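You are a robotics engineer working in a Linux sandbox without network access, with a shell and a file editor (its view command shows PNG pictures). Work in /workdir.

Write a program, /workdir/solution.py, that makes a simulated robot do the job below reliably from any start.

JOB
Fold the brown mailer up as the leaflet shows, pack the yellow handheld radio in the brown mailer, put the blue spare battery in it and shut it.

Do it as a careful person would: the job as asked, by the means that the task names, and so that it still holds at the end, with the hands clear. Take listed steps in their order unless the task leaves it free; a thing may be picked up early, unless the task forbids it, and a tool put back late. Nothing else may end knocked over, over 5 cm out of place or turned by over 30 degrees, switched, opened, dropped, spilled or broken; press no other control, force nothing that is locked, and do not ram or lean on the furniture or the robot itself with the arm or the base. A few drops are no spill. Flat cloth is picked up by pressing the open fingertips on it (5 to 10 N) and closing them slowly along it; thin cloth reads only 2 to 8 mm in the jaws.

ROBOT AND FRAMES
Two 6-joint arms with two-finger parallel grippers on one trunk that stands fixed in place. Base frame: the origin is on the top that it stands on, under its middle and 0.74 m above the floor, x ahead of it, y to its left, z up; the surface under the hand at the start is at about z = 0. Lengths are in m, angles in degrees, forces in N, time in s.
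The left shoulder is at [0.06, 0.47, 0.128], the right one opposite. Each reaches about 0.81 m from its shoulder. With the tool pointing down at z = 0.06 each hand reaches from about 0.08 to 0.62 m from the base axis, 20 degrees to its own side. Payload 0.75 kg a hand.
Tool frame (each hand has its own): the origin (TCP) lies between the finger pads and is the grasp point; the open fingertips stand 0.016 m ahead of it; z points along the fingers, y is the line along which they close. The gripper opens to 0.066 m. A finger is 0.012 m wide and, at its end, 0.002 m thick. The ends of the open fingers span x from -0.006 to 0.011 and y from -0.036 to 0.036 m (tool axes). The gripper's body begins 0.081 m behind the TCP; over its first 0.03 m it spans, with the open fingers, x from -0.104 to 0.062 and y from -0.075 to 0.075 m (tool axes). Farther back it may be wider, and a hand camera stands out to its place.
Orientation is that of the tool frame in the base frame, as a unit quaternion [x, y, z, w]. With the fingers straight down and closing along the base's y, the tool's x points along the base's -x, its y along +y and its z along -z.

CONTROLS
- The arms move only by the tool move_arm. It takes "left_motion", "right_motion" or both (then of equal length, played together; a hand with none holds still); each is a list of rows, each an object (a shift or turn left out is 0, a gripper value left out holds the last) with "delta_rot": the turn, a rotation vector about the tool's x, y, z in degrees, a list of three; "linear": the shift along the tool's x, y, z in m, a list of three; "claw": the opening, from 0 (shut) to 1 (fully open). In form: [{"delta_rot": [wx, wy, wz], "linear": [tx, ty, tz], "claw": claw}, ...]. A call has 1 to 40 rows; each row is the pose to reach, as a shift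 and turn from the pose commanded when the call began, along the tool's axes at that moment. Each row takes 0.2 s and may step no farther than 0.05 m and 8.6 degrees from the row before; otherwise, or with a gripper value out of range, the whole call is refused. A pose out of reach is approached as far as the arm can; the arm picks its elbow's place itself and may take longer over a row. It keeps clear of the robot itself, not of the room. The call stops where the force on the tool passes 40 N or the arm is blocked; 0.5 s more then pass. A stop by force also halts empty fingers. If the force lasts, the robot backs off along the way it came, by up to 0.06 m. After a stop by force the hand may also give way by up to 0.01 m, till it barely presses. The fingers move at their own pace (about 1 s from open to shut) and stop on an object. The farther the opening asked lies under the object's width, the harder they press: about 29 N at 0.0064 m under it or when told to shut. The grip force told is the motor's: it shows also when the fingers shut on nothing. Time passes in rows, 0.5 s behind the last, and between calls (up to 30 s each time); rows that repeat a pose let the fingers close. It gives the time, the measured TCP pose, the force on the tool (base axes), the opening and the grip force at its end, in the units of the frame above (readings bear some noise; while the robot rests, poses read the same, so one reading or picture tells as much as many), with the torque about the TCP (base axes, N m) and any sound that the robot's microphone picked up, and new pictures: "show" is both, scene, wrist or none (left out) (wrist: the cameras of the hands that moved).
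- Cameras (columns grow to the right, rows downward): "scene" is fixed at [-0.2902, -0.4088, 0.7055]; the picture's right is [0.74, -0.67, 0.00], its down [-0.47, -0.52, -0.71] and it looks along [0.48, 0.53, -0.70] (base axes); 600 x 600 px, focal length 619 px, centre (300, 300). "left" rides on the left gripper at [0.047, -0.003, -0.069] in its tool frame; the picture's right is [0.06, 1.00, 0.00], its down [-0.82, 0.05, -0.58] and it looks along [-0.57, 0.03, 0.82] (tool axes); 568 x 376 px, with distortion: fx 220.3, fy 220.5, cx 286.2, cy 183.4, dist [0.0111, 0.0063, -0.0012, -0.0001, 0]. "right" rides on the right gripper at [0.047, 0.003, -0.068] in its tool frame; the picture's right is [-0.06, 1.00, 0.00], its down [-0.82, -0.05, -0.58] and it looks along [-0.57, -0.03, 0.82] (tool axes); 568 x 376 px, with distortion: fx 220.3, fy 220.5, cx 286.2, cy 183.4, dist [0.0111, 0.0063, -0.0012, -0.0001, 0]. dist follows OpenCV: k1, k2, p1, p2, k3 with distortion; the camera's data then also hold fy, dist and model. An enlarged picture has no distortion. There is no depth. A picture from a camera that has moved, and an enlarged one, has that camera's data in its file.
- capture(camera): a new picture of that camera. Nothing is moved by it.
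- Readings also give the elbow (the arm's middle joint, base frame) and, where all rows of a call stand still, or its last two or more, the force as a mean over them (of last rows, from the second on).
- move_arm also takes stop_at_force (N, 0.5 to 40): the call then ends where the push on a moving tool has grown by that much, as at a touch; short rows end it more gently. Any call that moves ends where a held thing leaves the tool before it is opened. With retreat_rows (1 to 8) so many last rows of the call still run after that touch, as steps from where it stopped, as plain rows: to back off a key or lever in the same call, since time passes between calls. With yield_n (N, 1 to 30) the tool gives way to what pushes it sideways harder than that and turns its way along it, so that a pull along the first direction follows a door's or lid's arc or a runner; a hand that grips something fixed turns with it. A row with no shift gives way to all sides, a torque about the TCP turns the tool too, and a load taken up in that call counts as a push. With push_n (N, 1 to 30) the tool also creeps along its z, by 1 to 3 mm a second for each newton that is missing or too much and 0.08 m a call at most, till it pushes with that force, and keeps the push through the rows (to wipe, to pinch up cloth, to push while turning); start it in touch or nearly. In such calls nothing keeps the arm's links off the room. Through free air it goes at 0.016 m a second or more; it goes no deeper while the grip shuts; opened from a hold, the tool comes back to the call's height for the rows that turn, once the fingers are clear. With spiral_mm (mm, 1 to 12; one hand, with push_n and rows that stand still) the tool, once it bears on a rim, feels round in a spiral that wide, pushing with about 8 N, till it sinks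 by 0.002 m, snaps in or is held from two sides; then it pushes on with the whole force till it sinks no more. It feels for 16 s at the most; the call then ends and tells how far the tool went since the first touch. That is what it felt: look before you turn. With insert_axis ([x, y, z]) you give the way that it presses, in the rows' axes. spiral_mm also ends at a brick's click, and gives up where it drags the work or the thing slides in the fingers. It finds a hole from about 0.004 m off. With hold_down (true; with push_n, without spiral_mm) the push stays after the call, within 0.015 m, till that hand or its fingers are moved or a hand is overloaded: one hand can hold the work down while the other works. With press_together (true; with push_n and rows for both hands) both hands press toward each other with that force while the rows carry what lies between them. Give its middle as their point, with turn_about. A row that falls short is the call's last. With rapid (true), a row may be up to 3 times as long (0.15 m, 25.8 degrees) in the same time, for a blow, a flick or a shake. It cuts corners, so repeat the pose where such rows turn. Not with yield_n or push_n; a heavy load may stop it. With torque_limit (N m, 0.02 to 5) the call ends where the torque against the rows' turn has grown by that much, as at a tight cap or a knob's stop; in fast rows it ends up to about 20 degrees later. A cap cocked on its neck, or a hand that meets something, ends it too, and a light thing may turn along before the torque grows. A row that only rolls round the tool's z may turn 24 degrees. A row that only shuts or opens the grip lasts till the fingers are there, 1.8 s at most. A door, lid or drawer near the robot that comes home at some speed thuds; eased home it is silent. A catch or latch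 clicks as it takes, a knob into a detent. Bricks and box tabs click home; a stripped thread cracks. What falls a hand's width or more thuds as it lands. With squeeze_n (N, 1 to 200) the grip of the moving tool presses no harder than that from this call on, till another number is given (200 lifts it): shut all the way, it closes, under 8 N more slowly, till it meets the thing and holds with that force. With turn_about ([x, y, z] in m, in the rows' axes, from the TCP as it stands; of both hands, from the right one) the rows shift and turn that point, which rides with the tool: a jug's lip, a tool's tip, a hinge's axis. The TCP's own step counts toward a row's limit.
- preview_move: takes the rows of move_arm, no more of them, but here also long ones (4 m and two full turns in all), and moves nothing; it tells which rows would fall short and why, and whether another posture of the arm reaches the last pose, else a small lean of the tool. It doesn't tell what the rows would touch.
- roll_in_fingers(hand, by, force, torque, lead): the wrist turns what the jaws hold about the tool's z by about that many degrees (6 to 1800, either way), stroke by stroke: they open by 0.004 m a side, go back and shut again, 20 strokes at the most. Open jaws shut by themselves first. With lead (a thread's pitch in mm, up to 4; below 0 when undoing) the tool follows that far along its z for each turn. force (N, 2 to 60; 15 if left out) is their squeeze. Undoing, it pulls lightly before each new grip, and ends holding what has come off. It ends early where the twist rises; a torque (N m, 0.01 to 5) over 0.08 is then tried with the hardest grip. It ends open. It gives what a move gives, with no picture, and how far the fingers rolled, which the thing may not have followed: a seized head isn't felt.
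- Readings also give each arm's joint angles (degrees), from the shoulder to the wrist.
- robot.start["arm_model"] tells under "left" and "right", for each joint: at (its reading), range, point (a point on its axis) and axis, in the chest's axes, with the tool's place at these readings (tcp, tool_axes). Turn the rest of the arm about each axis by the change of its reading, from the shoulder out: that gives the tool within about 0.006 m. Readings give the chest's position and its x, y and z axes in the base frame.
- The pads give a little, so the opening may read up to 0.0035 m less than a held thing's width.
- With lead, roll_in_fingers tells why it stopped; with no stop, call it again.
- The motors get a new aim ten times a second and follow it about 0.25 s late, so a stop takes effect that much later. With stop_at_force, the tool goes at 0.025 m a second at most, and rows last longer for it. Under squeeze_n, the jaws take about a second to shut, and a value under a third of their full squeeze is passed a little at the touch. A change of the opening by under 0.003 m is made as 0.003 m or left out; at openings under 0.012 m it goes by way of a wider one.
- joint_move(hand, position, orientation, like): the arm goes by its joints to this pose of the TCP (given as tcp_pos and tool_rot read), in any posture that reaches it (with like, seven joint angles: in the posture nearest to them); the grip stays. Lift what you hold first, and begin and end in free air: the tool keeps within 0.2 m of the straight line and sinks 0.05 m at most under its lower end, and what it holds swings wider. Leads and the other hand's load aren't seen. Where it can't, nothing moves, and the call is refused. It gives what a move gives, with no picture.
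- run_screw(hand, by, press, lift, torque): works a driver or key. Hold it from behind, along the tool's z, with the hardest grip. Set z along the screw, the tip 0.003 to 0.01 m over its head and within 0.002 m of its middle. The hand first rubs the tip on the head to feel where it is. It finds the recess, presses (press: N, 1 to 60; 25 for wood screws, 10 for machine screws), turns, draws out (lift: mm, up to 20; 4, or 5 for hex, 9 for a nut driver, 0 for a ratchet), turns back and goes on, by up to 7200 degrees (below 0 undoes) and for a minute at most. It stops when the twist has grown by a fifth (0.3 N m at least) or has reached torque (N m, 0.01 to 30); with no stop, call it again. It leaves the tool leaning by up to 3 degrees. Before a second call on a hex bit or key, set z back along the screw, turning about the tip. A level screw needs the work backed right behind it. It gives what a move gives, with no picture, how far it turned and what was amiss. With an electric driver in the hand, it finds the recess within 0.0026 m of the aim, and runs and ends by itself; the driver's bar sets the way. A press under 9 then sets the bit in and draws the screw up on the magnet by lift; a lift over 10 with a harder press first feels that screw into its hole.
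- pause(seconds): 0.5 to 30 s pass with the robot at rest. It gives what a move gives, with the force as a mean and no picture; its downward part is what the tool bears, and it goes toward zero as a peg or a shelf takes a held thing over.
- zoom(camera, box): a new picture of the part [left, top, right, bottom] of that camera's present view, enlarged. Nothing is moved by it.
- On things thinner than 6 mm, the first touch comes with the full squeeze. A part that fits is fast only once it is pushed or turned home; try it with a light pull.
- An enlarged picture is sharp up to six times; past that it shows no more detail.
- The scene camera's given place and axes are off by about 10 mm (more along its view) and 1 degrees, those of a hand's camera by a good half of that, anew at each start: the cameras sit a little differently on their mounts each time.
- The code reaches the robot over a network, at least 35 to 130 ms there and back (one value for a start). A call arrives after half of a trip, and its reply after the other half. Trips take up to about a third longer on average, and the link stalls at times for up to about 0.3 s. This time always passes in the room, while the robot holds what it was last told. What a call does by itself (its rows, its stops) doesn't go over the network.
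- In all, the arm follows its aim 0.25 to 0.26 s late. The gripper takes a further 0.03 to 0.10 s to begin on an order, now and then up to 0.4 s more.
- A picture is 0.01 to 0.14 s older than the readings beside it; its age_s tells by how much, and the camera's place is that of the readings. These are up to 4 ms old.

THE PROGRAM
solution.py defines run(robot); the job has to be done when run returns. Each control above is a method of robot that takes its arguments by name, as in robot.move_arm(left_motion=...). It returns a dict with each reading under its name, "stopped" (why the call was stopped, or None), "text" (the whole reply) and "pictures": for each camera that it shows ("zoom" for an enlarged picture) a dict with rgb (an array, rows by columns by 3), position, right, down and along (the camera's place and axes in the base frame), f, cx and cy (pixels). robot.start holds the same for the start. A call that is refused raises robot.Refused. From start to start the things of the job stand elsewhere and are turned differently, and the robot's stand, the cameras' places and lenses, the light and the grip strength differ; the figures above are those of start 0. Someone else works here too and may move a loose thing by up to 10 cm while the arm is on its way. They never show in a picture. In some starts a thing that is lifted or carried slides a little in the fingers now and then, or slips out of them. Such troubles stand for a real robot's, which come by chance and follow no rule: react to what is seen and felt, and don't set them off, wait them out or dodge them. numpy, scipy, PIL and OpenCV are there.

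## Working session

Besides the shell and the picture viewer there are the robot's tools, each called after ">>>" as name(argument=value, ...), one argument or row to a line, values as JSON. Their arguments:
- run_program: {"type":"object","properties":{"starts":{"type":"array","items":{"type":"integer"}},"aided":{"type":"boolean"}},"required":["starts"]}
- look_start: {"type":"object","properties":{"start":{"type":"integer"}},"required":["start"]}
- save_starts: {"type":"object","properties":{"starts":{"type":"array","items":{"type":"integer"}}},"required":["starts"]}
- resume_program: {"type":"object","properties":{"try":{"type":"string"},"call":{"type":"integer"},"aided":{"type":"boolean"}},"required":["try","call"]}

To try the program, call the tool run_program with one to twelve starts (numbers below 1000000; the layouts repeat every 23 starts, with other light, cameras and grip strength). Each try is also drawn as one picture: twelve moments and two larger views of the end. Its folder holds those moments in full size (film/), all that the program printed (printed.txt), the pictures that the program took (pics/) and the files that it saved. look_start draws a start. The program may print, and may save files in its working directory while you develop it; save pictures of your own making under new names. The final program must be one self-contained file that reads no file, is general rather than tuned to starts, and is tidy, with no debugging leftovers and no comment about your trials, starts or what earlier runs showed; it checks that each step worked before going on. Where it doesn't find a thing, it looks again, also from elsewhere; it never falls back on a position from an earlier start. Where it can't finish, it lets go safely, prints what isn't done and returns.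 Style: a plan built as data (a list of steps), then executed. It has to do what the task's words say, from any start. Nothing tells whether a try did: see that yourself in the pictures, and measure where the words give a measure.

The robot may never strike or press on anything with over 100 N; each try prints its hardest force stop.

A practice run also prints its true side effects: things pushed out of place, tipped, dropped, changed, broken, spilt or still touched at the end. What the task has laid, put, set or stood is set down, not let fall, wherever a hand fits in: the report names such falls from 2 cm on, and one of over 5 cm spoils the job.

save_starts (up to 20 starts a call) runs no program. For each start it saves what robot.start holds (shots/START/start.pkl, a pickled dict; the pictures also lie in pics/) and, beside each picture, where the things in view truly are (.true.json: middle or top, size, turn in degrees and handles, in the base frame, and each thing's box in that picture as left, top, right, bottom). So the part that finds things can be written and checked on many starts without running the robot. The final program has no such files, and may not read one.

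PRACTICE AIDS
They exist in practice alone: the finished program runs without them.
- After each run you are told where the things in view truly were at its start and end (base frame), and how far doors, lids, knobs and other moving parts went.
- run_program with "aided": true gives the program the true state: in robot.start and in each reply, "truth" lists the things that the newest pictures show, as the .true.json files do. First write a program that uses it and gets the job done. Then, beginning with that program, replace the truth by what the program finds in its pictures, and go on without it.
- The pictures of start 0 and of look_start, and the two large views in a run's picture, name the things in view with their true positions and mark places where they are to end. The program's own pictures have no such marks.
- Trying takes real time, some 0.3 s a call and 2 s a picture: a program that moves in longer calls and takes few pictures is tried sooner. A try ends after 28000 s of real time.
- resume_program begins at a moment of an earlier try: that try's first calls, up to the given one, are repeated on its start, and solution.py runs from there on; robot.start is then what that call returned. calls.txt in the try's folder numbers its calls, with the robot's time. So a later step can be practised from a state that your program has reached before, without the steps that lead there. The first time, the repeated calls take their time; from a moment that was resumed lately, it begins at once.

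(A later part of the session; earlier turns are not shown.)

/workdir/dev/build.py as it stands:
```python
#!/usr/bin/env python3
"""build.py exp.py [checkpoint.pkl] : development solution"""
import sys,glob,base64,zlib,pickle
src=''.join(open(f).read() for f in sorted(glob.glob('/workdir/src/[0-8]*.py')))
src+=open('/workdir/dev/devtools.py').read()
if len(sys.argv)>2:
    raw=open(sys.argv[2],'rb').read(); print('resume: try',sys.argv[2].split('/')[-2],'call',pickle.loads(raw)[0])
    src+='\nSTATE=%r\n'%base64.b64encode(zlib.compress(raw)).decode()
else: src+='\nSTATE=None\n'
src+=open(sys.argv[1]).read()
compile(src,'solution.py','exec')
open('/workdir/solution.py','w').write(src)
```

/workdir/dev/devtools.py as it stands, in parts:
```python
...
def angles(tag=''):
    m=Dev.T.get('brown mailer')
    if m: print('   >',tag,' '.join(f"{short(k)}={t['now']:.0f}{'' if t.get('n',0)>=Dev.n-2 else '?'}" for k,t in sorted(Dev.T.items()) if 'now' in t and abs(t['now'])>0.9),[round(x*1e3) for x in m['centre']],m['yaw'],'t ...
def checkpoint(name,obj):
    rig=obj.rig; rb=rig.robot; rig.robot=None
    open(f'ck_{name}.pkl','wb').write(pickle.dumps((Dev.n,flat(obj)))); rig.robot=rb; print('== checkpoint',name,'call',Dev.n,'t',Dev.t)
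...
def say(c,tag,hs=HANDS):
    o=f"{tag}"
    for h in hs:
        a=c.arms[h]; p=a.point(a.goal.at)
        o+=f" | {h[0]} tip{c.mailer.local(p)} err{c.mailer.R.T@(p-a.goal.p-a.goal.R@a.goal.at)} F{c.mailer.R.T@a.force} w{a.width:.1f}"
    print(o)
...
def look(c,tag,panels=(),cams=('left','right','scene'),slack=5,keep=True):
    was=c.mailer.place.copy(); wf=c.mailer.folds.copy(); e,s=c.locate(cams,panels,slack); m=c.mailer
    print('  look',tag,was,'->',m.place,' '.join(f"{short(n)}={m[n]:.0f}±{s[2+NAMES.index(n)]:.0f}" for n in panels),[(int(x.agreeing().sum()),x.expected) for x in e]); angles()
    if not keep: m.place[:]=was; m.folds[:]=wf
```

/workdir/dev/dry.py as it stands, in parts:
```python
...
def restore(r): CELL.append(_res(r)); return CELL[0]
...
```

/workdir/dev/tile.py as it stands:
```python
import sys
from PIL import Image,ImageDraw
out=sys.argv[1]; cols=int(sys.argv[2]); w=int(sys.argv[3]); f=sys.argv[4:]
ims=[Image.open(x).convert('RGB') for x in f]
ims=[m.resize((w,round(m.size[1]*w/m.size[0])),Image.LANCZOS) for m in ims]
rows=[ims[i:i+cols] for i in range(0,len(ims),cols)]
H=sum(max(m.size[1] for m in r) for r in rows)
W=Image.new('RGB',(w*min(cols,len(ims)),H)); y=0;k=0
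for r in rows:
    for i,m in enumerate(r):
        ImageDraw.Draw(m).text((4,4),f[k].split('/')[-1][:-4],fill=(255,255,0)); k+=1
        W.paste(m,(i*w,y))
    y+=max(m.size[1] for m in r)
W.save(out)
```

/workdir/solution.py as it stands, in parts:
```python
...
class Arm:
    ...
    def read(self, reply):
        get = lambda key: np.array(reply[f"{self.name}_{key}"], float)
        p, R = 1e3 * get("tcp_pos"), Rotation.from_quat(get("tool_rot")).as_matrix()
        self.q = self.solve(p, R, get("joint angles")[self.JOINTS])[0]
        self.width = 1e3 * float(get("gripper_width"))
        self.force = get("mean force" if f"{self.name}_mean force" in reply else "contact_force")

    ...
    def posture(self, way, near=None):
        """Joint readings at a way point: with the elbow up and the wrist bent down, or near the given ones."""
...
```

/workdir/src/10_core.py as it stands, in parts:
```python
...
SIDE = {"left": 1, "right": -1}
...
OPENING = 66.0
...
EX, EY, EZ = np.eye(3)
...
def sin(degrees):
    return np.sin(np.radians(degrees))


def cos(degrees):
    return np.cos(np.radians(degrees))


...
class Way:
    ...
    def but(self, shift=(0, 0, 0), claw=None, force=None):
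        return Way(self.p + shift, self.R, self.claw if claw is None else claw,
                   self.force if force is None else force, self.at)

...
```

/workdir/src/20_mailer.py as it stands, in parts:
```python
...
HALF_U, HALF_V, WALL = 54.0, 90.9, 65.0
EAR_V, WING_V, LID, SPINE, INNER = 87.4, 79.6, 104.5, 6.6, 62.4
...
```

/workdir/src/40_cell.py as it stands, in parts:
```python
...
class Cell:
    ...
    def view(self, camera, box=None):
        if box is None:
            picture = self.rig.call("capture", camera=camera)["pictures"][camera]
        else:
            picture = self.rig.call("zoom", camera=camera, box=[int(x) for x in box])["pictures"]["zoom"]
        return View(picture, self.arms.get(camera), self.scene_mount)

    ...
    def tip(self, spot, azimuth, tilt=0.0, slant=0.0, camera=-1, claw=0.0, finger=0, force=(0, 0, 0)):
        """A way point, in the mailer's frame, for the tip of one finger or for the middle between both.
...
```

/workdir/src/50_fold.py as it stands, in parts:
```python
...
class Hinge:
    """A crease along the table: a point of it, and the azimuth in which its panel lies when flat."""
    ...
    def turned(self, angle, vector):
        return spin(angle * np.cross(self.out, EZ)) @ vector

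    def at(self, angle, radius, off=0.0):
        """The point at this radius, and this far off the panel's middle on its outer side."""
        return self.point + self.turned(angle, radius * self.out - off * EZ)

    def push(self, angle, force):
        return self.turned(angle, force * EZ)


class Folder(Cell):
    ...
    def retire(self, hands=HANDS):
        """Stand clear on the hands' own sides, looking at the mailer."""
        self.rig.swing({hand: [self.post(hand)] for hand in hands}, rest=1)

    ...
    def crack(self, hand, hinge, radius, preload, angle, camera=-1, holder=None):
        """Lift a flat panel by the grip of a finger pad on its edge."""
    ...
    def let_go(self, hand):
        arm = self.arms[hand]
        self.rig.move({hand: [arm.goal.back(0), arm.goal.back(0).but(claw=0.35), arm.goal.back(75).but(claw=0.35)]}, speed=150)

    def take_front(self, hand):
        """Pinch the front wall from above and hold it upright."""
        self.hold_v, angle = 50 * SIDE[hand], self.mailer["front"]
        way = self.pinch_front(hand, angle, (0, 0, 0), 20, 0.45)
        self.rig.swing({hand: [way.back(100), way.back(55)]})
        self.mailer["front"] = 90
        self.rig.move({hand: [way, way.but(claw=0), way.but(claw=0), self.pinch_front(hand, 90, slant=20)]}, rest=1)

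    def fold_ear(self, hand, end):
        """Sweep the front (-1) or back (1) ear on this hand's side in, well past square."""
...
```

View /workdir/runs/023_start14/film.png

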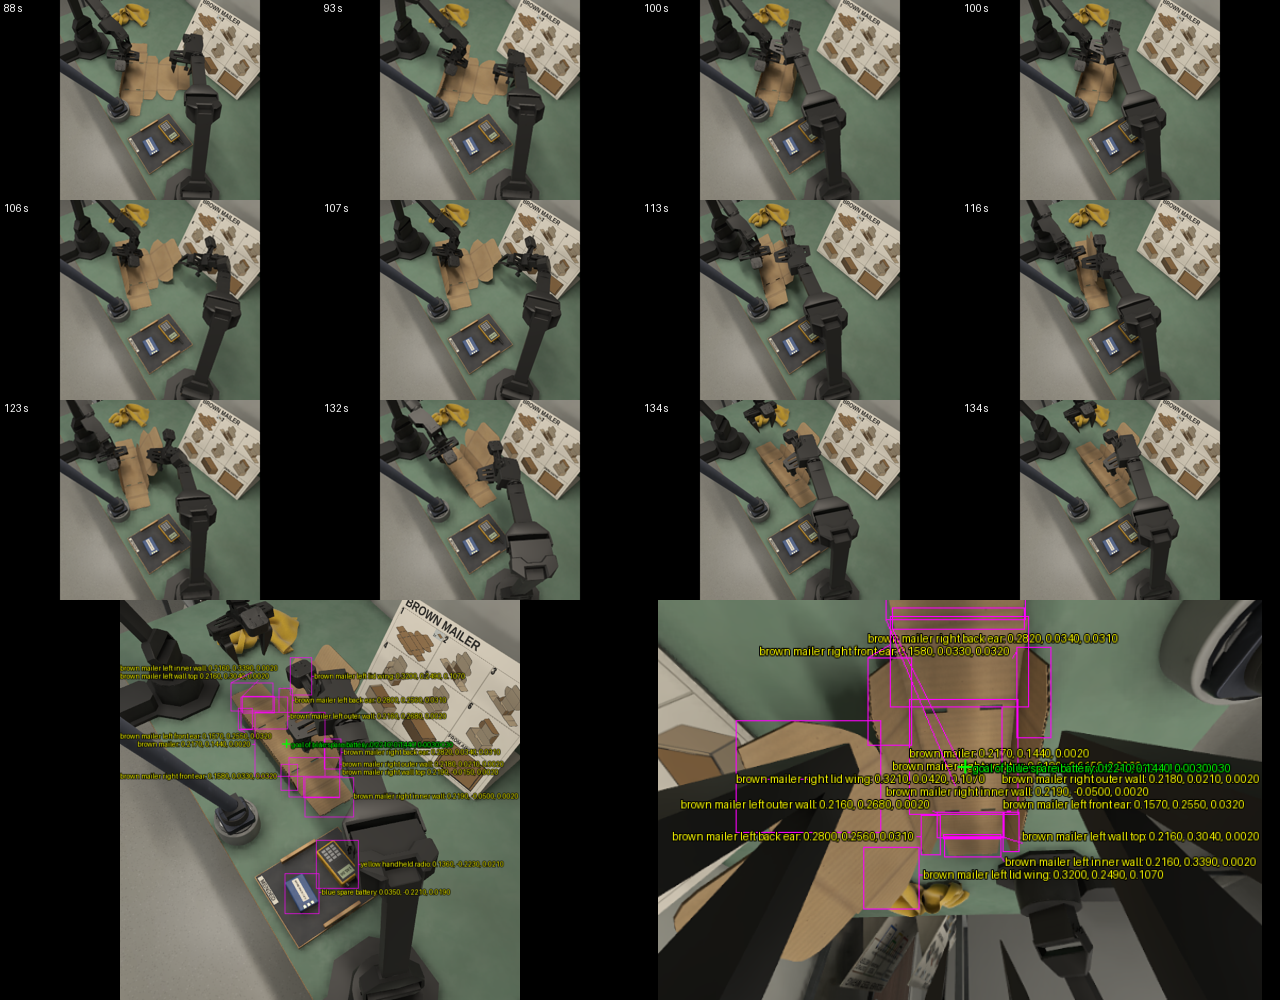

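```bash
cd /workdir && cat > dev/e9.py <<'E'
def run(robot):
    c=restore(robot)
    c.take_front('left'); say(c,'held'); angles()
    c.fold_ear('right',1); angles(); c.fold_ear('right',-1)
    c.retire(['right']); look(c,'ears',['back','lid','right back ear','right front ear'],('right','scene'),2); checkpoint('ears1',c)
E
python3 dev/build.py dev/e9.py runs/023_start14/ck_back.pkl; python3 dev/dry.py -v
```

```text
resume: try 023_start14 call 82
  2s take_front run 5 {} l[ 81 -25 145 -18  38  -5]
  4s take_front run 10 {l.finger/front: -1, l.jstep: 22} l[ 65 -11 143  13  30 -40]
  7s approach fold_ear 11 {} r[  57   26   92   26   39 -131]
  11s fold_ear run 16 {r.cam/Rwing: 0, r.finger/Rbe: -1, r.finger/Rwing: 2} r[ 68  34  80  13  41 -74]
  17s fold_ear run 9 {r.cam/Rwing: 3} r[  64   15   96   17   44 -107]
  19s approach fold_ear 4 {} r[  77   17  108   15   29 -106]
  22s fold_ear run 14 {r.finger/Rfe: -1} r[  73   31   86   16   36 -109]
  28s fold_ear run 7 {r.finger/Rfe: 2} r[  69   12  102   18   41 -114]
  30s retire run 8 {} r[ 68  17  76   8  75 -16]
time 30
```

>>> resume_program(
  try="023_start14",
  call=82,
  aided=true,
)

```text
start 14: the program ran to its end; ended at 168 s after 15 calls; force stops 0; side effects: parcel front is still touched; picture: runs/024_start14/film.png
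truly, at the start (base frame, m): brown mailer middle [0.156, 0.147, 0.002], turned -92.0 degrees; yellow handheld radio middle [0.136, -0.223, 0.021], turned -86.0 degrees; brown mailer inside top [0.16, 0.147, 0.003], turned -92.0 degrees; blue spare battery middle [0.035, -0.221, 0.019], turned -93.0 degrees; brown mailer lid middle [0.327, 0.141, 0.002], turned to -0.0 degrees (shut 90.0, open 0.0); brown mailer back wall middle [0.242, 0.144, 0.002], turned to -0.0 degrees (shut 90.0, open 0.0); brown mailer left lid wing middle [0.331, 0.244, 0.002], turned to 0.0 degrees (shut 90.0, open 0.0); brown mailer left back ear middle [0.245, 0.255, 0.002], turned to 0.0 degrees (shut 90.0, open 0.0); brown mailer tuck flap middle [0.408, 0.138, 0.002], turned to -0.0 degrees (shut 90.0, open 0.0); brown mailer right lid wing middle [0.323, 0.037, 0.002], turned to 0.0 degrees (shut 90.0, open 0.0); brown mailer right back ear middle [0.237, 0.033, 0.002], turned to 0.0 degrees (shut 90.0, open 0.0); brown mailer left outer wall middle [0.161, 0.271, 0.002], turned to -0.0 degrees (shut 90.0, open 0.0); brown mailer left wall top middle [0.162, 0.307, 0.002], turned to 0.0 degrees (shut 90.0, open 0.0); brown mailer right inner wall middle [0.148, -0.047, 0.002], turned to 0.0 degrees (shut 90.0, open 0.0); mailer leaflet middle [0.565, -0.026, 0.133], turned -82.0 degrees; brown mailer right outer wall middle [0.151, 0.024, 0.002], turned to -0.0 degrees (shut 90.0, open 0.0)
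truly, at the end (base frame, m): brown mailer middle [0.217, 0.143, 0.002], turned -89.0 degrees; yellow handheld radio middle [0.136, -0.223, 0.021], turned -86.0 degrees; brown mailer inside top [0.221, 0.143, 0.003], turned -89.0 degrees; blue spare battery middle [0.035, -0.221, 0.019], turned -93.0 degrees; brown mailer front wall middle [0.163, 0.142, 0.034], turned to 90.1 degrees (shut 90.0, open 0.0); brown mailer left outer wall middle [0.216, 0.267, 0.002], turned to 0.3 degrees (shut 90.0, open 0.0); brown mailer left wall top middle [0.215, 0.303, 0.002], turned to -0.0 degrees (shut 90.0, open 0.0); brown mailer left back ear middle [0.283, 0.255, 0.03], turned to -0.8 degrees (shut 90.0, open 0.0); brown mailer back wall middle [0.284, 0.144, 0.031], turned to 66.2 degrees (shut 90.0, open 0.0); brown mailer right front ear middle [0.188, 0.059, 0.033], turned to 98.1 degrees (shut 90.0, open 0.0); brown mailer left inner wall middle [0.215, 0.338, 0.002], turned to -0.0 degrees (shut 90.0, open 0.0); brown mailer right lid wing middle [0.336, 0.041, 0.098], turned to 1.2 degrees (shut 90.0, open 0.0); brown mailer right back ear middle [0.263, 0.054, 0.04], turned to 84.6 degrees (shut 90.0, open 0.0); brown mailer left lid wing middle [0.333, 0.248, 0.098], turned to 0.2 degrees (shut 90.0, open 0.0); brown mailer right wall top middle [0.219, -0.016, 0.002], turned to 0.7 degrees (shut 90.0, open 0.0); brown mailer right outer wall middle [0.219, 0.02, 0.002], turned to 0.0 degrees (shut 90.0, open 0.0)
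truly, parts that move: brown mailer lid turns from 90 (shut) to 0 (open) degrees: -0 at the start, -61.9 to 85.4 on the way, -21.4 at the end; brown mailer back wall turns from 90 (shut) to 0 (open) degrees: -0 at the start, -0 to 138.7 on the way, 66.2 at the end; brown mailer left lid wing turns from 90 (shut) to 0 (open) degrees: 0 at the start, 0 to 0.2 on the way, 0.2 at the end; brown mailer left back ear turns from 90 (shut) to 0 (open) degrees: 0 at the start, -5.8 to 0.2 on the way, -0.8 at the end; brown mailer tuck flap turns from 90 (shut) to 0 (open) degrees: -0 at the start, -1.5 to 8.4 on the way, -1.5 at the end; brown mailer right lid wing turns from 90 (shut) to 0 (open) degrees: 0 at the start, 0 to 1.2 on the way, 1.2 at the end; brown mailer right back ear turns from 90 (shut) to 0 (open) degrees: 0 at the start, -5.8 to 146.2 on the way, 84.6 at the end; brown mailer left outer wall turns from 90 (shut) to 0 (open) degrees: -0 at the start, -0 to 2.1 on the way, 0.3 at the end
held | l tip[-55.1  51.5  30.7] err[-1.1  1.5 -1.4] F[-2.3  4.8 11.8] w2.0 | r tip[  -0.4 -154.3  172. ] err[-0.  0.  2.] F[-1.8 -3.3 -0.9] w65.9
   >  back=72 front=90 lid=-18 Rfe=-1 [215, 142, 2] -91.0 tilt 0
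right back ear | l tip[-54.2  51.5  30.5] err[-0.2  1.5 -1.7] F[-1.2  4.9 10.3] w2.0 | r tip[ 37.1 -60.1  25.3] err[ 5.8 -0.9  3.3] F[-3.4 -7.1  1.2] w0.0
   >  back=68 front=90 lid=-21 Rbe=146 Rfe=-1 Rwing=1 [218, 144, 2] -89.0 tilt 0
   >  back=66 front=90 lid=-21 Rbe=85 Rfe=-1 Rwing=1? [218, 144, 2] -89.0 tilt 0
right front ear | l tip[-54.2  51.1  30.4] err[-0.2  1.1 -1.8] F[0.3 2.3 8.9] w2.0 | r tip[-32.7 -57.7  25.9] err[-3.4  1.5  3.9] F[ 0.  -7.5  0. ] w0.0
   >  back=66 front=90 lid=-21? Rbe=85 Rfe=168 Rwing=1? [217, 143, 2] -89.0 tilt 0
  look ears [214.3 142.3   0.4] -> [214.5 141.3   0.5] back=66±0 lid=-20±1 Rbe=86±1 Rfe=92±9 [(245, 408), (336, 560)]
   >  back=66 front=90 lid=-21? Rbe=85 Rfe=98 Rwing=1 [217, 143, 2] -89.0 tilt 0
== checkpoint ears1 call 97 t 167.2
```

```bash
cd /workdir && ls runs/024_start14/pics/*.png && python3 dev/tile.py tmp/a.png 2 600 runs/024_start14/pics/*.png
```

```text
runs/024_start14/pics/108_scene.png
runs/024_start14/pics/114_right.png
runs/024_start14/pics/120_right.png
runs/024_start14/pics/125_right.png
runs/024_start14/pics/126_scene.png
```

View /workdir/tmp/a.png

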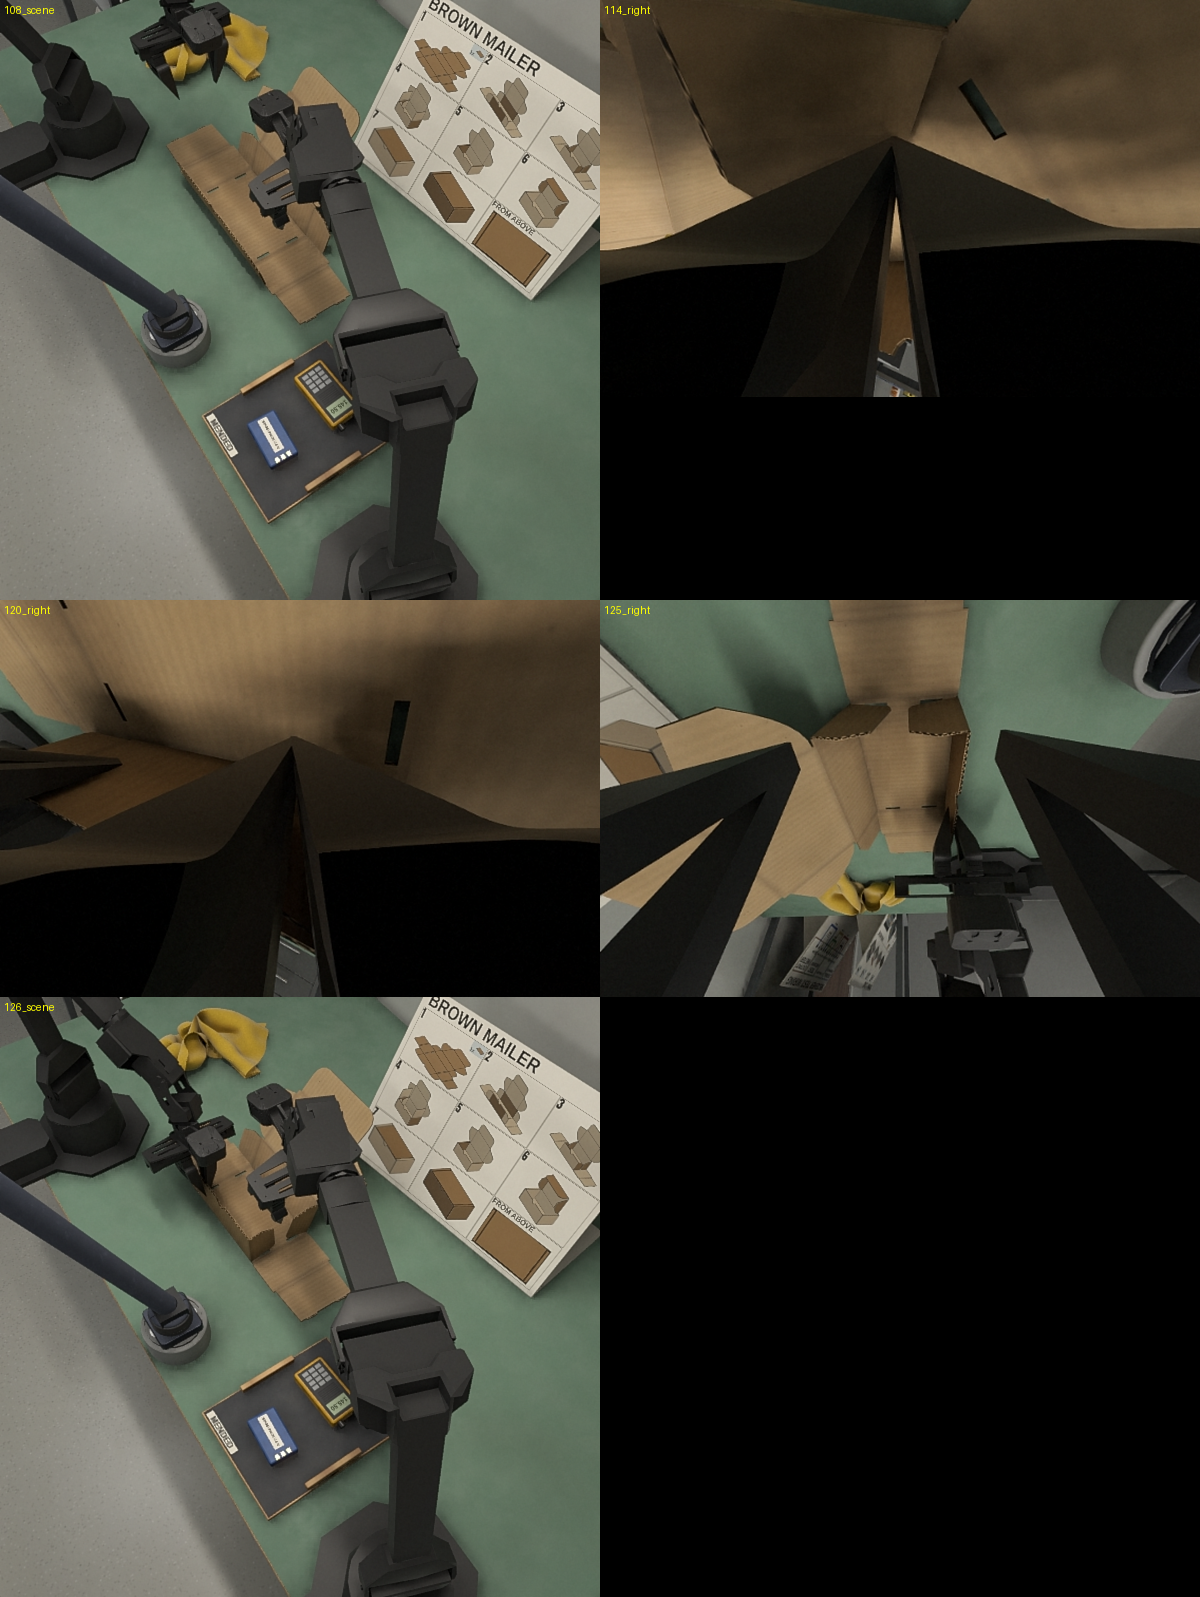

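```bash
cd /workdir && cat >> src/50_fold.py <<'E'

    def side_spot(self, side, outer, inner, radius, off, u=0.0):
        """A point by the inner side wall, which stands at the angle inner to the table, the outer one at outer."""
        hinge = Hinge(u, side * HALF_V, side * 90)
        along = WALL * hinge.turned(outer, hinge.out) + SPINE * hinge.turned((outer + inner) / 2, hinge.out)
        return along + hinge.at(inner, radius, off), hinge

    def lift_side(self, hand):
        side, mailer = SIDE[hand], self.mailer
        def finger(outer, inner, force=0.0, out=0.0):
            spot, hinge = self.side_spot(side, outer, inner, INNER + out, 1)
            return self.tip(spot, side * 90, 11, 0, -side, 1, 1, hinge.turned(inner, force * (EZ / 3 - hinge.out)))
        self.crack(hand, Hinge(0, side * HALF_V, side * 90), WALL + SPINE + INNER, 8, 16, -side)
        mailer[f"{hand} outer"], mailer[f"{hand} spine"], mailer[f"{hand} inner"] = 62, 15, 15
        self.rig.move({hand: [finger(*step) for step in ((25, 37, 6), (37, 55, 5), (49, 73, 4), (62, 92, 3))]}, speed=110, rest=1)
        say(self, 'up'); self.view(hand); angles()
        mailer[f"{hand} outer"], mailer[f"{hand} spine"], mailer[f"{hand} inner"] = 27, 2, 2
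        self.rig.move({hand: [finger(50, 66, 0, 8), finger(38, 45, 0, 25), finger(35, 38, 0, 45)]}, speed=150)

    def roll_side(self, hand):
        side, mailer = SIDE[hand], self.mailer
        def finger(outer, inner, radius, tilt, gap=None, force=1.5):
            off = 2.5 + (INNER - radius) * np.tan(np.radians(max(0, 110 - tilt - inner)))
            spot, hinge = self.side_spot(side, outer, inner, radius, off)
            width = 0 if gap is None else (HALF_V + 1.5 + gap - side * spot[1]) / cos(tilt) - 1
            return self.tip(spot, side * 90, tilt, 0, -side, width / OPENING, -1, hinge.push(inner, force))
        def move(steps, **options):
            outer, inner = steps[-1][:2]
            mailer[f"{hand} outer"], mailer[f"{hand} spine"], mailer[f"{hand} inner"] = outer, (inner - outer) / 2, (inner - outer) / 2
            self.rig.move({hand: [finger(*step) for step in steps]}, speed=70, **options)
            say(self, f'roll {inner}'); self.view(hand); self.view('scene'); angles()
        first = finger(27, 30, 36, 42, None, 0)
        out = mailer.R @ (side * EY)
        self.rig.move({hand: [first.but(45 * out + 20 * EZ), first.but(18 * out)]}, speed=150)
        move(((27, 30, 36, 42), (45, 55, 36, 40), (62, 80, 36, 36), (78, 110, 34, 32), (90, 130, 33, 30)))
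        move(((90, 150, 33, 30, 6), (90, 165, 33, 30, 3), (90, 180, 33, 30, 1)))
        move(((90, 200, 35, 25, 0), (90, 220, 39, 18, 0), (90, 240, 42, 10, 0)))
        move(((90, 255, 44, 4, 0), (90, 270, 45, 0, 0, 0)))
        self.rig.move({hand: [self.arms[hand].goal.but(claw=0)]}, rest=3)
        say(self, 'shut'); self.view(hand); self.view('scene'); angles()
        self.let_go(hand)
E
cat > dev/e10.py <<'E'
def run(robot):
    c=restore(robot)
    c.lift_side('right'); c.view('right'); angles(); checkpoint('lift',c); c.roll_side('right')
    c.retire(['right']); c.view('right'); c.view('scene'); angles(); checkpoint('side1',c)
E
python3 dev/build.py dev/e10.py runs/024_start14/ck_ears1.pkl; python3 dev/dry.py -v
```

```text
resume: try 024_start14 call 97
  2s approach crack 9 {} r[  66   18  105   10   47 -112]
  4s crack lift_side 5 {} r[  66   20  104   10   45 -112] l[ 65 -11 143  13  30 -40]
  6s crack lift_side 5 {} r[  66   17  100    9   52 -111]
  8s lift_side run 9 {} r[  71   31   60    7   78 -104]
  10s lift_side run 5 {} r[  66   10   96    9   63 -110]Traceback (most recent call last):
  File "/workdir/dev/dry.py", line 65, in <module>
    run(Mock()); print('time',round(Dev.t))
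    ~~~^^^^^^^^
  File "<string>", line 950, in run
  File "<string>", line 884, in roll_side
  File "<string>", line 230, in move
  File "<string>", line 153, in posture
Failed: the right hand cannot reach [ 217. -112.   63.]
```

```bash
cd /workdir && cat > dev/probe.py <<'E'
exec(open('/workdir/solution.py').read())
class Mock:
    pass
c=restore(Mock())
def q(h,w):
    try: return c.arms[h].posture(w).round().astype(int)
    except Failed as e: return 'X'
E
cat > tmp/p.py <<'E'
exec(open('/workdir/dev/probe.py').read())
print(c.arms['right'].limits.T)
for place in ((215,138,0),(215,138,-15),(240,138,0)):
  c.mailer.place[:]=place
  for tilt in (25,32,38,42):
    print(place,tilt,[q('right',c.tip((0,v,z),-90,tilt,0,1)) for v,z in ((-250,45),(-205,35),(-165,70),(-100,100))])
E
python3 tmp/p.py
```

```text
[[-175. -104.    2. -175. -105. -175.]
 [ 175.   70.  178.  175.  126.  175.]]
(215, 138, 0) 25 [array([  58,    2,  126,   27,   32, -133]), array([  62,   10,  118,   25,   31, -127]), array([  65,   12,  106,   19,   39, -119]), array([  68,   20,   88,   15,   49, -111])]
(215, 138, 0) 32 [array([  56,    1,  131,   44,   26, -150]), array([  60,    8,  123,   41,   24, -144]), array([  63,    9,  112,   30,   31, -130]), array([  67,   17,   95,   22,   39, -118])]
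(215, 138, 0) 38 ['X', array([  59,    7,  127,   63,   20, -167]), array([  62,    8,  117,   45,   24, -145]), array([  66,   15,  101,   31,   31, -127])]
(215, 138, 0) 42 ['X', 'X', array([  61,    8,  120,   59,   22, -159]), array([  66,   14,  104,   40,   26, -136])]
(215, 138, -15) 25 [array([ 75,  -2, 130,   2,  26, -82]), array([ 75,   7, 121,   2,  26, -82]), array([ 75,  10, 110,   3,  35, -83]), array([ 75,  18,  90,   3,  46, -84])]
(215, 138, -15) 32 [array([ 75,  -4, 136,   0,  15, -80]), array([ 75,   5, 127,   1,  15, -81]), array([ 75,   7, 116,   2,  24, -82]), array([ 75,  15,  98,   3,  35, -83])]
(215, 138, -15) 38 [array([ 75,  -5, 140,  -7,   6, -72]), array([ 75,   4, 132,  -6,   5, -74]), array([ 75,   6, 121,   0,  15, -81]), array([ 75,  13, 104,   2,  25, -82])]
(215, 138, -15) 42 [array([  75,   -5,  143,   57,   -2, -137]), array([  75,    4,  135,   46,   -2, -126]), array([ 75,   5, 124,  -3,   8, -77]), array([ 75,  12, 107,   1,  18, -82])]
(240, 138, 0) 25 [array([  55,    4,  123,   29,   34, -137]), array([  59,   11,  115,   26,   33, -132]), array([  62,   13,  104,   21,   41, -123]), array([  65,   22,   85,   16,   50, -114])]
(240, 138, 0) 32 [array([  52,    3,  128,   45,   28, -154]), array([  57,   10,  120,   42,   26, -148]), array([  60,   11,  110,   32,   33, -134]), array([  64,   19,   92,   23,   40, -121])]
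(240, 138, 0) 38 ['X', array([  55,    9,  124,   62,   23, -169]), array([  58,   10,  115,   46,   27, -148]), array([  63,   17,   98,   33,   33, -131])]
(240, 138, 0) 42 ['X', 'X', array([  58,   10,  118,   59,   25, -162]), array([  62,   16,  102,   42,   28, -140])]
```

```bash
cd /workdir && python3 - <<'E'
p='src/50_fold.py'; s=open(p).read()
s=s.replace("first = finger(27, 30, 36, 42, None, 0)","first = finger(27, 30, 36, 22, None, 0)")
s=s.replace("move(((27, 30, 36, 42), (45, 55, 36, 40), (62, 80, 36, 36), (78, 110, 34, 32), (90, 130, 33, 30)))","move(((27, 30, 36, 22), (45, 55, 36, 25), (62, 80, 36, 28), (78, 110, 34, 30), (90, 130, 33, 30)))")
s=s.replace("off = 2.5 + (INNER - radius) * np.tan(np.radians(max(0, 110 - tilt - inner)))\n            spot, hinge = self.side_spot(side, outer, inner, radius, off)",
"gape = max(0, 110 - tilt - inner)\n            spot, hinge = self.side_spot(side, outer, inner, INNER - (INNER - radius) * cos(gape), 2.5 + (INNER - radius) * sin(gape))")
s=s.replace("[first.but(45 * out + 20 * EZ), first.but(18 * out)]","[first.but(35 * out + 30 * EZ), first.but(22 * out)]")
open(p,'w').write(s)
E
python3 dev/build.py dev/e10.py runs/024_start14/ck_ears1.pkl; python3 dev/dry.py -v
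```

```text
resume: try 024_start14 call 97
  2s approach crack 9 {} r[  66   18  105   10   47 -112]
  4s crack lift_side 5 {} r[  66   20  104   10   45 -112] l[ 65 -11 143  13  30 -40]
  6s crack lift_side 5 {} r[  66   17  100    9   52 -111]
  8s lift_side run 9 {} r[  71   31   60    7   78 -104]
  10s lift_side run 5 {} r[  66   10   96    9   63 -110]
  12s roll_side run 9 {} r[  61    7  120   22   34 -127]
  16s roll_side run 15 {} r[  69   23   84   18   44 -113]
  18s roll_side run 7 {} r[  69   25   89   20   38 -116]
  19s roll_side run 4 {hands: 13} r[  71   38   68    7   64 -104]
  20s roll_side run 3 {hands: 8, r.finger/Router: 0, r.finger/Rinner: 0, r.finger/Rspine: 2} r[  72   44   57    4   78 -102]
  22s roll_side run 4 {hands: 12, r.finger/Rfe: 1, r.finger/Router: 2, r.finger/Rinner: 2, r.finger/Rspine: 2} r[  72   44   57    4   78 -102]
  24s let_go roll_side 7 {hands: 8, r.finger/Rfe: 1, r.finger/Router: 0, r.finger/Rinner: -1, r.finger/Rspine: 2} r[  72   42   47    4   90 -102]
  26s retire run 8 {} r[ 68  17  76   8  75 -16]
time 26
```

>>> resume_program(
  try="024_start14",
  call=97,
  aided=true,
)

```text
start 14: the program crashed; ended at 190 s after 17 calls; force stops 0; side effects: parcel front is still touched; parcel right side is still touched; parcel right inner is still touched; picture: runs/025_start14/film.png
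truly, at the start (base frame, m): brown mailer middle [0.156, 0.147, 0.002], turned -92.0 degrees; yellow handheld radio middle [0.136, -0.223, 0.021], turned -86.0 degrees; brown mailer inside top [0.16, 0.147, 0.003], turned -92.0 degrees; blue spare battery middle [0.035, -0.221, 0.019], turned -93.0 degrees; brown mailer lid middle [0.327, 0.141, 0.002], turned to -0.0 degrees (shut 90.0, open 0.0); brown mailer back wall middle [0.242, 0.144, 0.002], turned to -0.0 degrees (shut 90.0, open 0.0); brown mailer left lid wing middle [0.331, 0.244, 0.002], turned to 0.0 degrees (shut 90.0, open 0.0); brown mailer left back ear middle [0.245, 0.255, 0.002], turned to 0.0 degrees (shut 90.0, open 0.0); brown mailer tuck flap middle [0.408, 0.138, 0.002], turned to -0.0 degrees (shut 90.0, open 0.0); brown mailer right lid wing middle [0.323, 0.037, 0.002], turned to 0.0 degrees (shut 90.0, open 0.0); brown mailer right back ear middle [0.237, 0.033, 0.002], turned to 0.0 degrees (shut 90.0, open 0.0); brown mailer left outer wall middle [0.161, 0.271, 0.002], turned to -0.0 degrees (shut 90.0, open 0.0); brown mailer left wall top middle [0.162, 0.307, 0.002], turned to 0.0 degrees (shut 90.0, open 0.0); brown mailer right inner wall middle [0.148, -0.047, 0.002], turned to 0.0 degrees (shut 90.0, open 0.0); mailer leaflet middle [0.565, -0.026, 0.133], turned -82.0 degrees; brown mailer right outer wall middle [0.151, 0.024, 0.002], turned to -0.0 degrees (shut 90.0, open 0.0)
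truly, at the end (base frame, m): brown mailer middle [0.218, 0.144, 0.002], turned -89.0 degrees; yellow handheld radio middle [0.136, -0.223, 0.021], turned -86.0 degrees; brown mailer inside top [0.222, 0.144, 0.003], turned -89.0 degrees; blue spare battery middle [0.035, -0.221, 0.019], turned -93.0 degrees; brown mailer right inner wall middle [0.219, 0.075, 0.044], turned to 94.3 degrees (shut 90.0, open 0.0); brown mailer right outer wall middle [0.219, 0.053, 0.034], turned to 89.6 degrees (shut 90.0, open 0.0); brown mailer right wall top middle [0.219, 0.055, 0.069], turned to 52.7 degrees (shut 90.0, open 0.0); brown mailer right front ear middle [0.189, 0.059, 0.033], turned to 98.1 degrees (shut 90.0, open 0.0); brown mailer right back ear middle [0.264, 0.058, 0.04], turned to 91.3 degrees (shut 90.0, open 0.0); brown mailer left front ear middle [0.162, 0.254, 0.033], turned to 0.1 degrees (shut 90.0, open 0.0); brown mailer front wall middle [0.164, 0.143, 0.034], turned to 90.2 degrees (shut 90.0, open 0.0); brown mailer left outer wall middle [0.215, 0.267, 0.002], turned to 0.3 degrees (shut 90.0, open 0.0); brown mailer back wall middle [0.285, 0.145, 0.031], turned to 65.7 degrees (shut 90.0, open 0.0); brown mailer left wall top middle [0.215, 0.303, 0.002], turned to -0.0 degrees (shut 90.0, open 0.0); brown mailer right lid wing middle [0.338, 0.042, 0.098], turned to 1.2 degrees (shut 90.0, open 0.0); brown mailer left back ear middle [0.283, 0.256, 0.03], turned to -0.8 degrees (shut 90.0, open 0.0)
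truly, parts that move: brown mailer lid turns from 90 (shut) to 0 (open) degrees: -0 at the start, -21.4 to -0 on the way, -21.4 at the end; brown mailer back wall turns from 90 (shut) to 0 (open) degrees: -0 at the start, -0 to 73 on the way, 65.7 at the end; brown mailer left lid wing turns from 90 (shut) to 0 (open) degrees: 0 at the start, 0 to 0.2 on the way, 0.2 at the end; brown mailer left back ear turns from 90 (shut) to 0 (open) degrees: 0 at the start, -0.9 to 0 on the way, -0.8 at the end; brown mailer tuck flap turns from 90 (shut) to 0 (open) degrees: -0 at the start, -0 to -0 on the way, -0 at the end; brown mailer right lid wing turns from 90 (shut) to 0 (open) degrees: 0 at the start, 0 to 1.2 on the way, 1.2 at the end; brown mailer right back ear turns from 90 (shut) to 0 (open) degrees: 0 at the start, -0.9 to 146.2 on the way, 91.3 at the end; brown mailer left outer wall turns from 90 (shut) to 0 (open) degrees: -0 at the start, -0 to 0.3 on the way, 0.3 at the end
r tip[   0.7 -219.4   35.2] err[ 0.7  1.6 -2.5] F[ 1.7 -5.4 -2.2] w65.9
   >  back=66 front=90 Rbe=85 Rfe=98 Rinner=10 Rwing=1 Router=5 Rtop=11 [217, 144, 2] -89.0 tilt 0
up | l tip[-54.2  52.2  30.5] err[-0.1  1.1 -1.7] F[-0.7  4.7  8.6] w2.0 | r tip[  -0.  -121.9  122.2] err[-0.  -0.2 -5.5] F[-1.9 -8.3 -2.6] w65.9
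   >  back=66 front=90 Rbe=85 Rfe=98 Rinner=8 Rwing=1 Router=67 Rtop=13 [217, 144, 2] -89.0 tilt 0
   >  back=66 front=90 Rbe=85 Rfe=98 Rwing=1 Router=29 Rtop=5 [217, 143, 2] -89.0 tilt 0
== checkpoint lift call 106 t 179.0
roll 130 | l tip[-54.1  51.9  30.5] err[-0.   0.8 -1.7] F[1.5 2.6 7. ] w2.0 | r tip[  0.7 -72.1  96.7] err[ 0.7 -2.8 -2.9] F[-2.  -9.3 -0.9] w0.0
   >  back=66 front=90 Rbe=91 Rfe=98 Rinner=12 Rwing=1 Router=91 Rtop=24 [217, 143, 2] -89.0 tilt 0
roll 180 | l tip[-54.   51.9  30.5] err[ 0.1  0.8 -1.7] F[-0.6  4.2  7.5] w2.0 | r tip[  1.3 -51.3  80. ] err[1.3 1.9 6.3] F[-1.4 -4.3  7.4] w46.0
   >  back=66 front=90 Rbe=96 Rfe=99 Rinner=13 Rwing=1 Router=91 Rtop=63 [218, 143, 2] -89.0 tilt 0
   !! 114 ['stopped in row 4 (right hand): the held thing left the tool; the commanded pose is now the measured one']
Traceback (most recent call last):
  File "solution.py", line 950, in run
    c.lift_side('right'); c.view('right'); angles(); checkpoint('lift',c); c.roll_side('right')
                                                                           ~~~~~~~~~~~^^^^^^^^^
  File "solution.py", line 887, in roll_side
    move(((90, 200, 35, 25, 0), (90, 220, 39, 18, 0), (90, 240, 42, 10, 0)))
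    ~~~~^^^^^^^^^^^^^^^^^^^^^^^^^^^^^^^^^^^^^^^^^^^^^^^^^^^^^^^^^^^^^^^^^^^^
  File "solution.py", line 880, in move
    self.rig.move({hand: [finger(*step) for step in steps]}, speed=70, **options)
    ~~~~~~~~~~~~~^^^^^^^^^^^^^^^^^^^^^^^^^^^^^^^^^^^^^^^^^^^^^^^^^^^^^^^^^^^^^^^^
  File "solution.py", line 231, in move
    self.play({hand: rows + rows[-1:] * rest for hand, rows in aims.items()}, **options)
    ~~~~~~~~~^^^^^^^^^^^^^^^^^^^^^^^^^^^^^^^^^^^^^^^^^^^^^^^^^^^^^^^^^^^^^^^^^^^^^^^^^^^
  File "solution.py", line 282, in play
    raise Failed(f"a move was stopped: {reply['stopped']}")
<run_path>.Failed: a move was stopped: stopped in row 4 (right hand): the held thing left the tool; the commanded pose is now the measured one
```

```bash
cd /workdir && ls runs/025_start14/pics/*.png runs/025_start14/film; python3 dev/tile.py tmp/a.png 3 520 $(ls runs/025_start14/pics/*.png | tail -7) $(ls runs/025_start14/film/* | tail -2)
```

```text
runs/025_start14/pics/128_scene.png
runs/025_start14/pics/133_right.png
runs/025_start14/pics/136_right.png
runs/025_start14/pics/138_right.png
runs/025_start14/pics/141_right.png
runs/025_start14/pics/142_scene.png
runs/025_start14/pics/144_right.png
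runs/025_start14/pics/145_scene.png

runs/025_start14/film:
00_134s.png
01_142s.png
02_142s.png
03_151s.png
04_163s.png
05_167s.png
06_167s.png
07_177s.png
08_186s.png
09_188s.png
10_188s.png
11_190s.png
```

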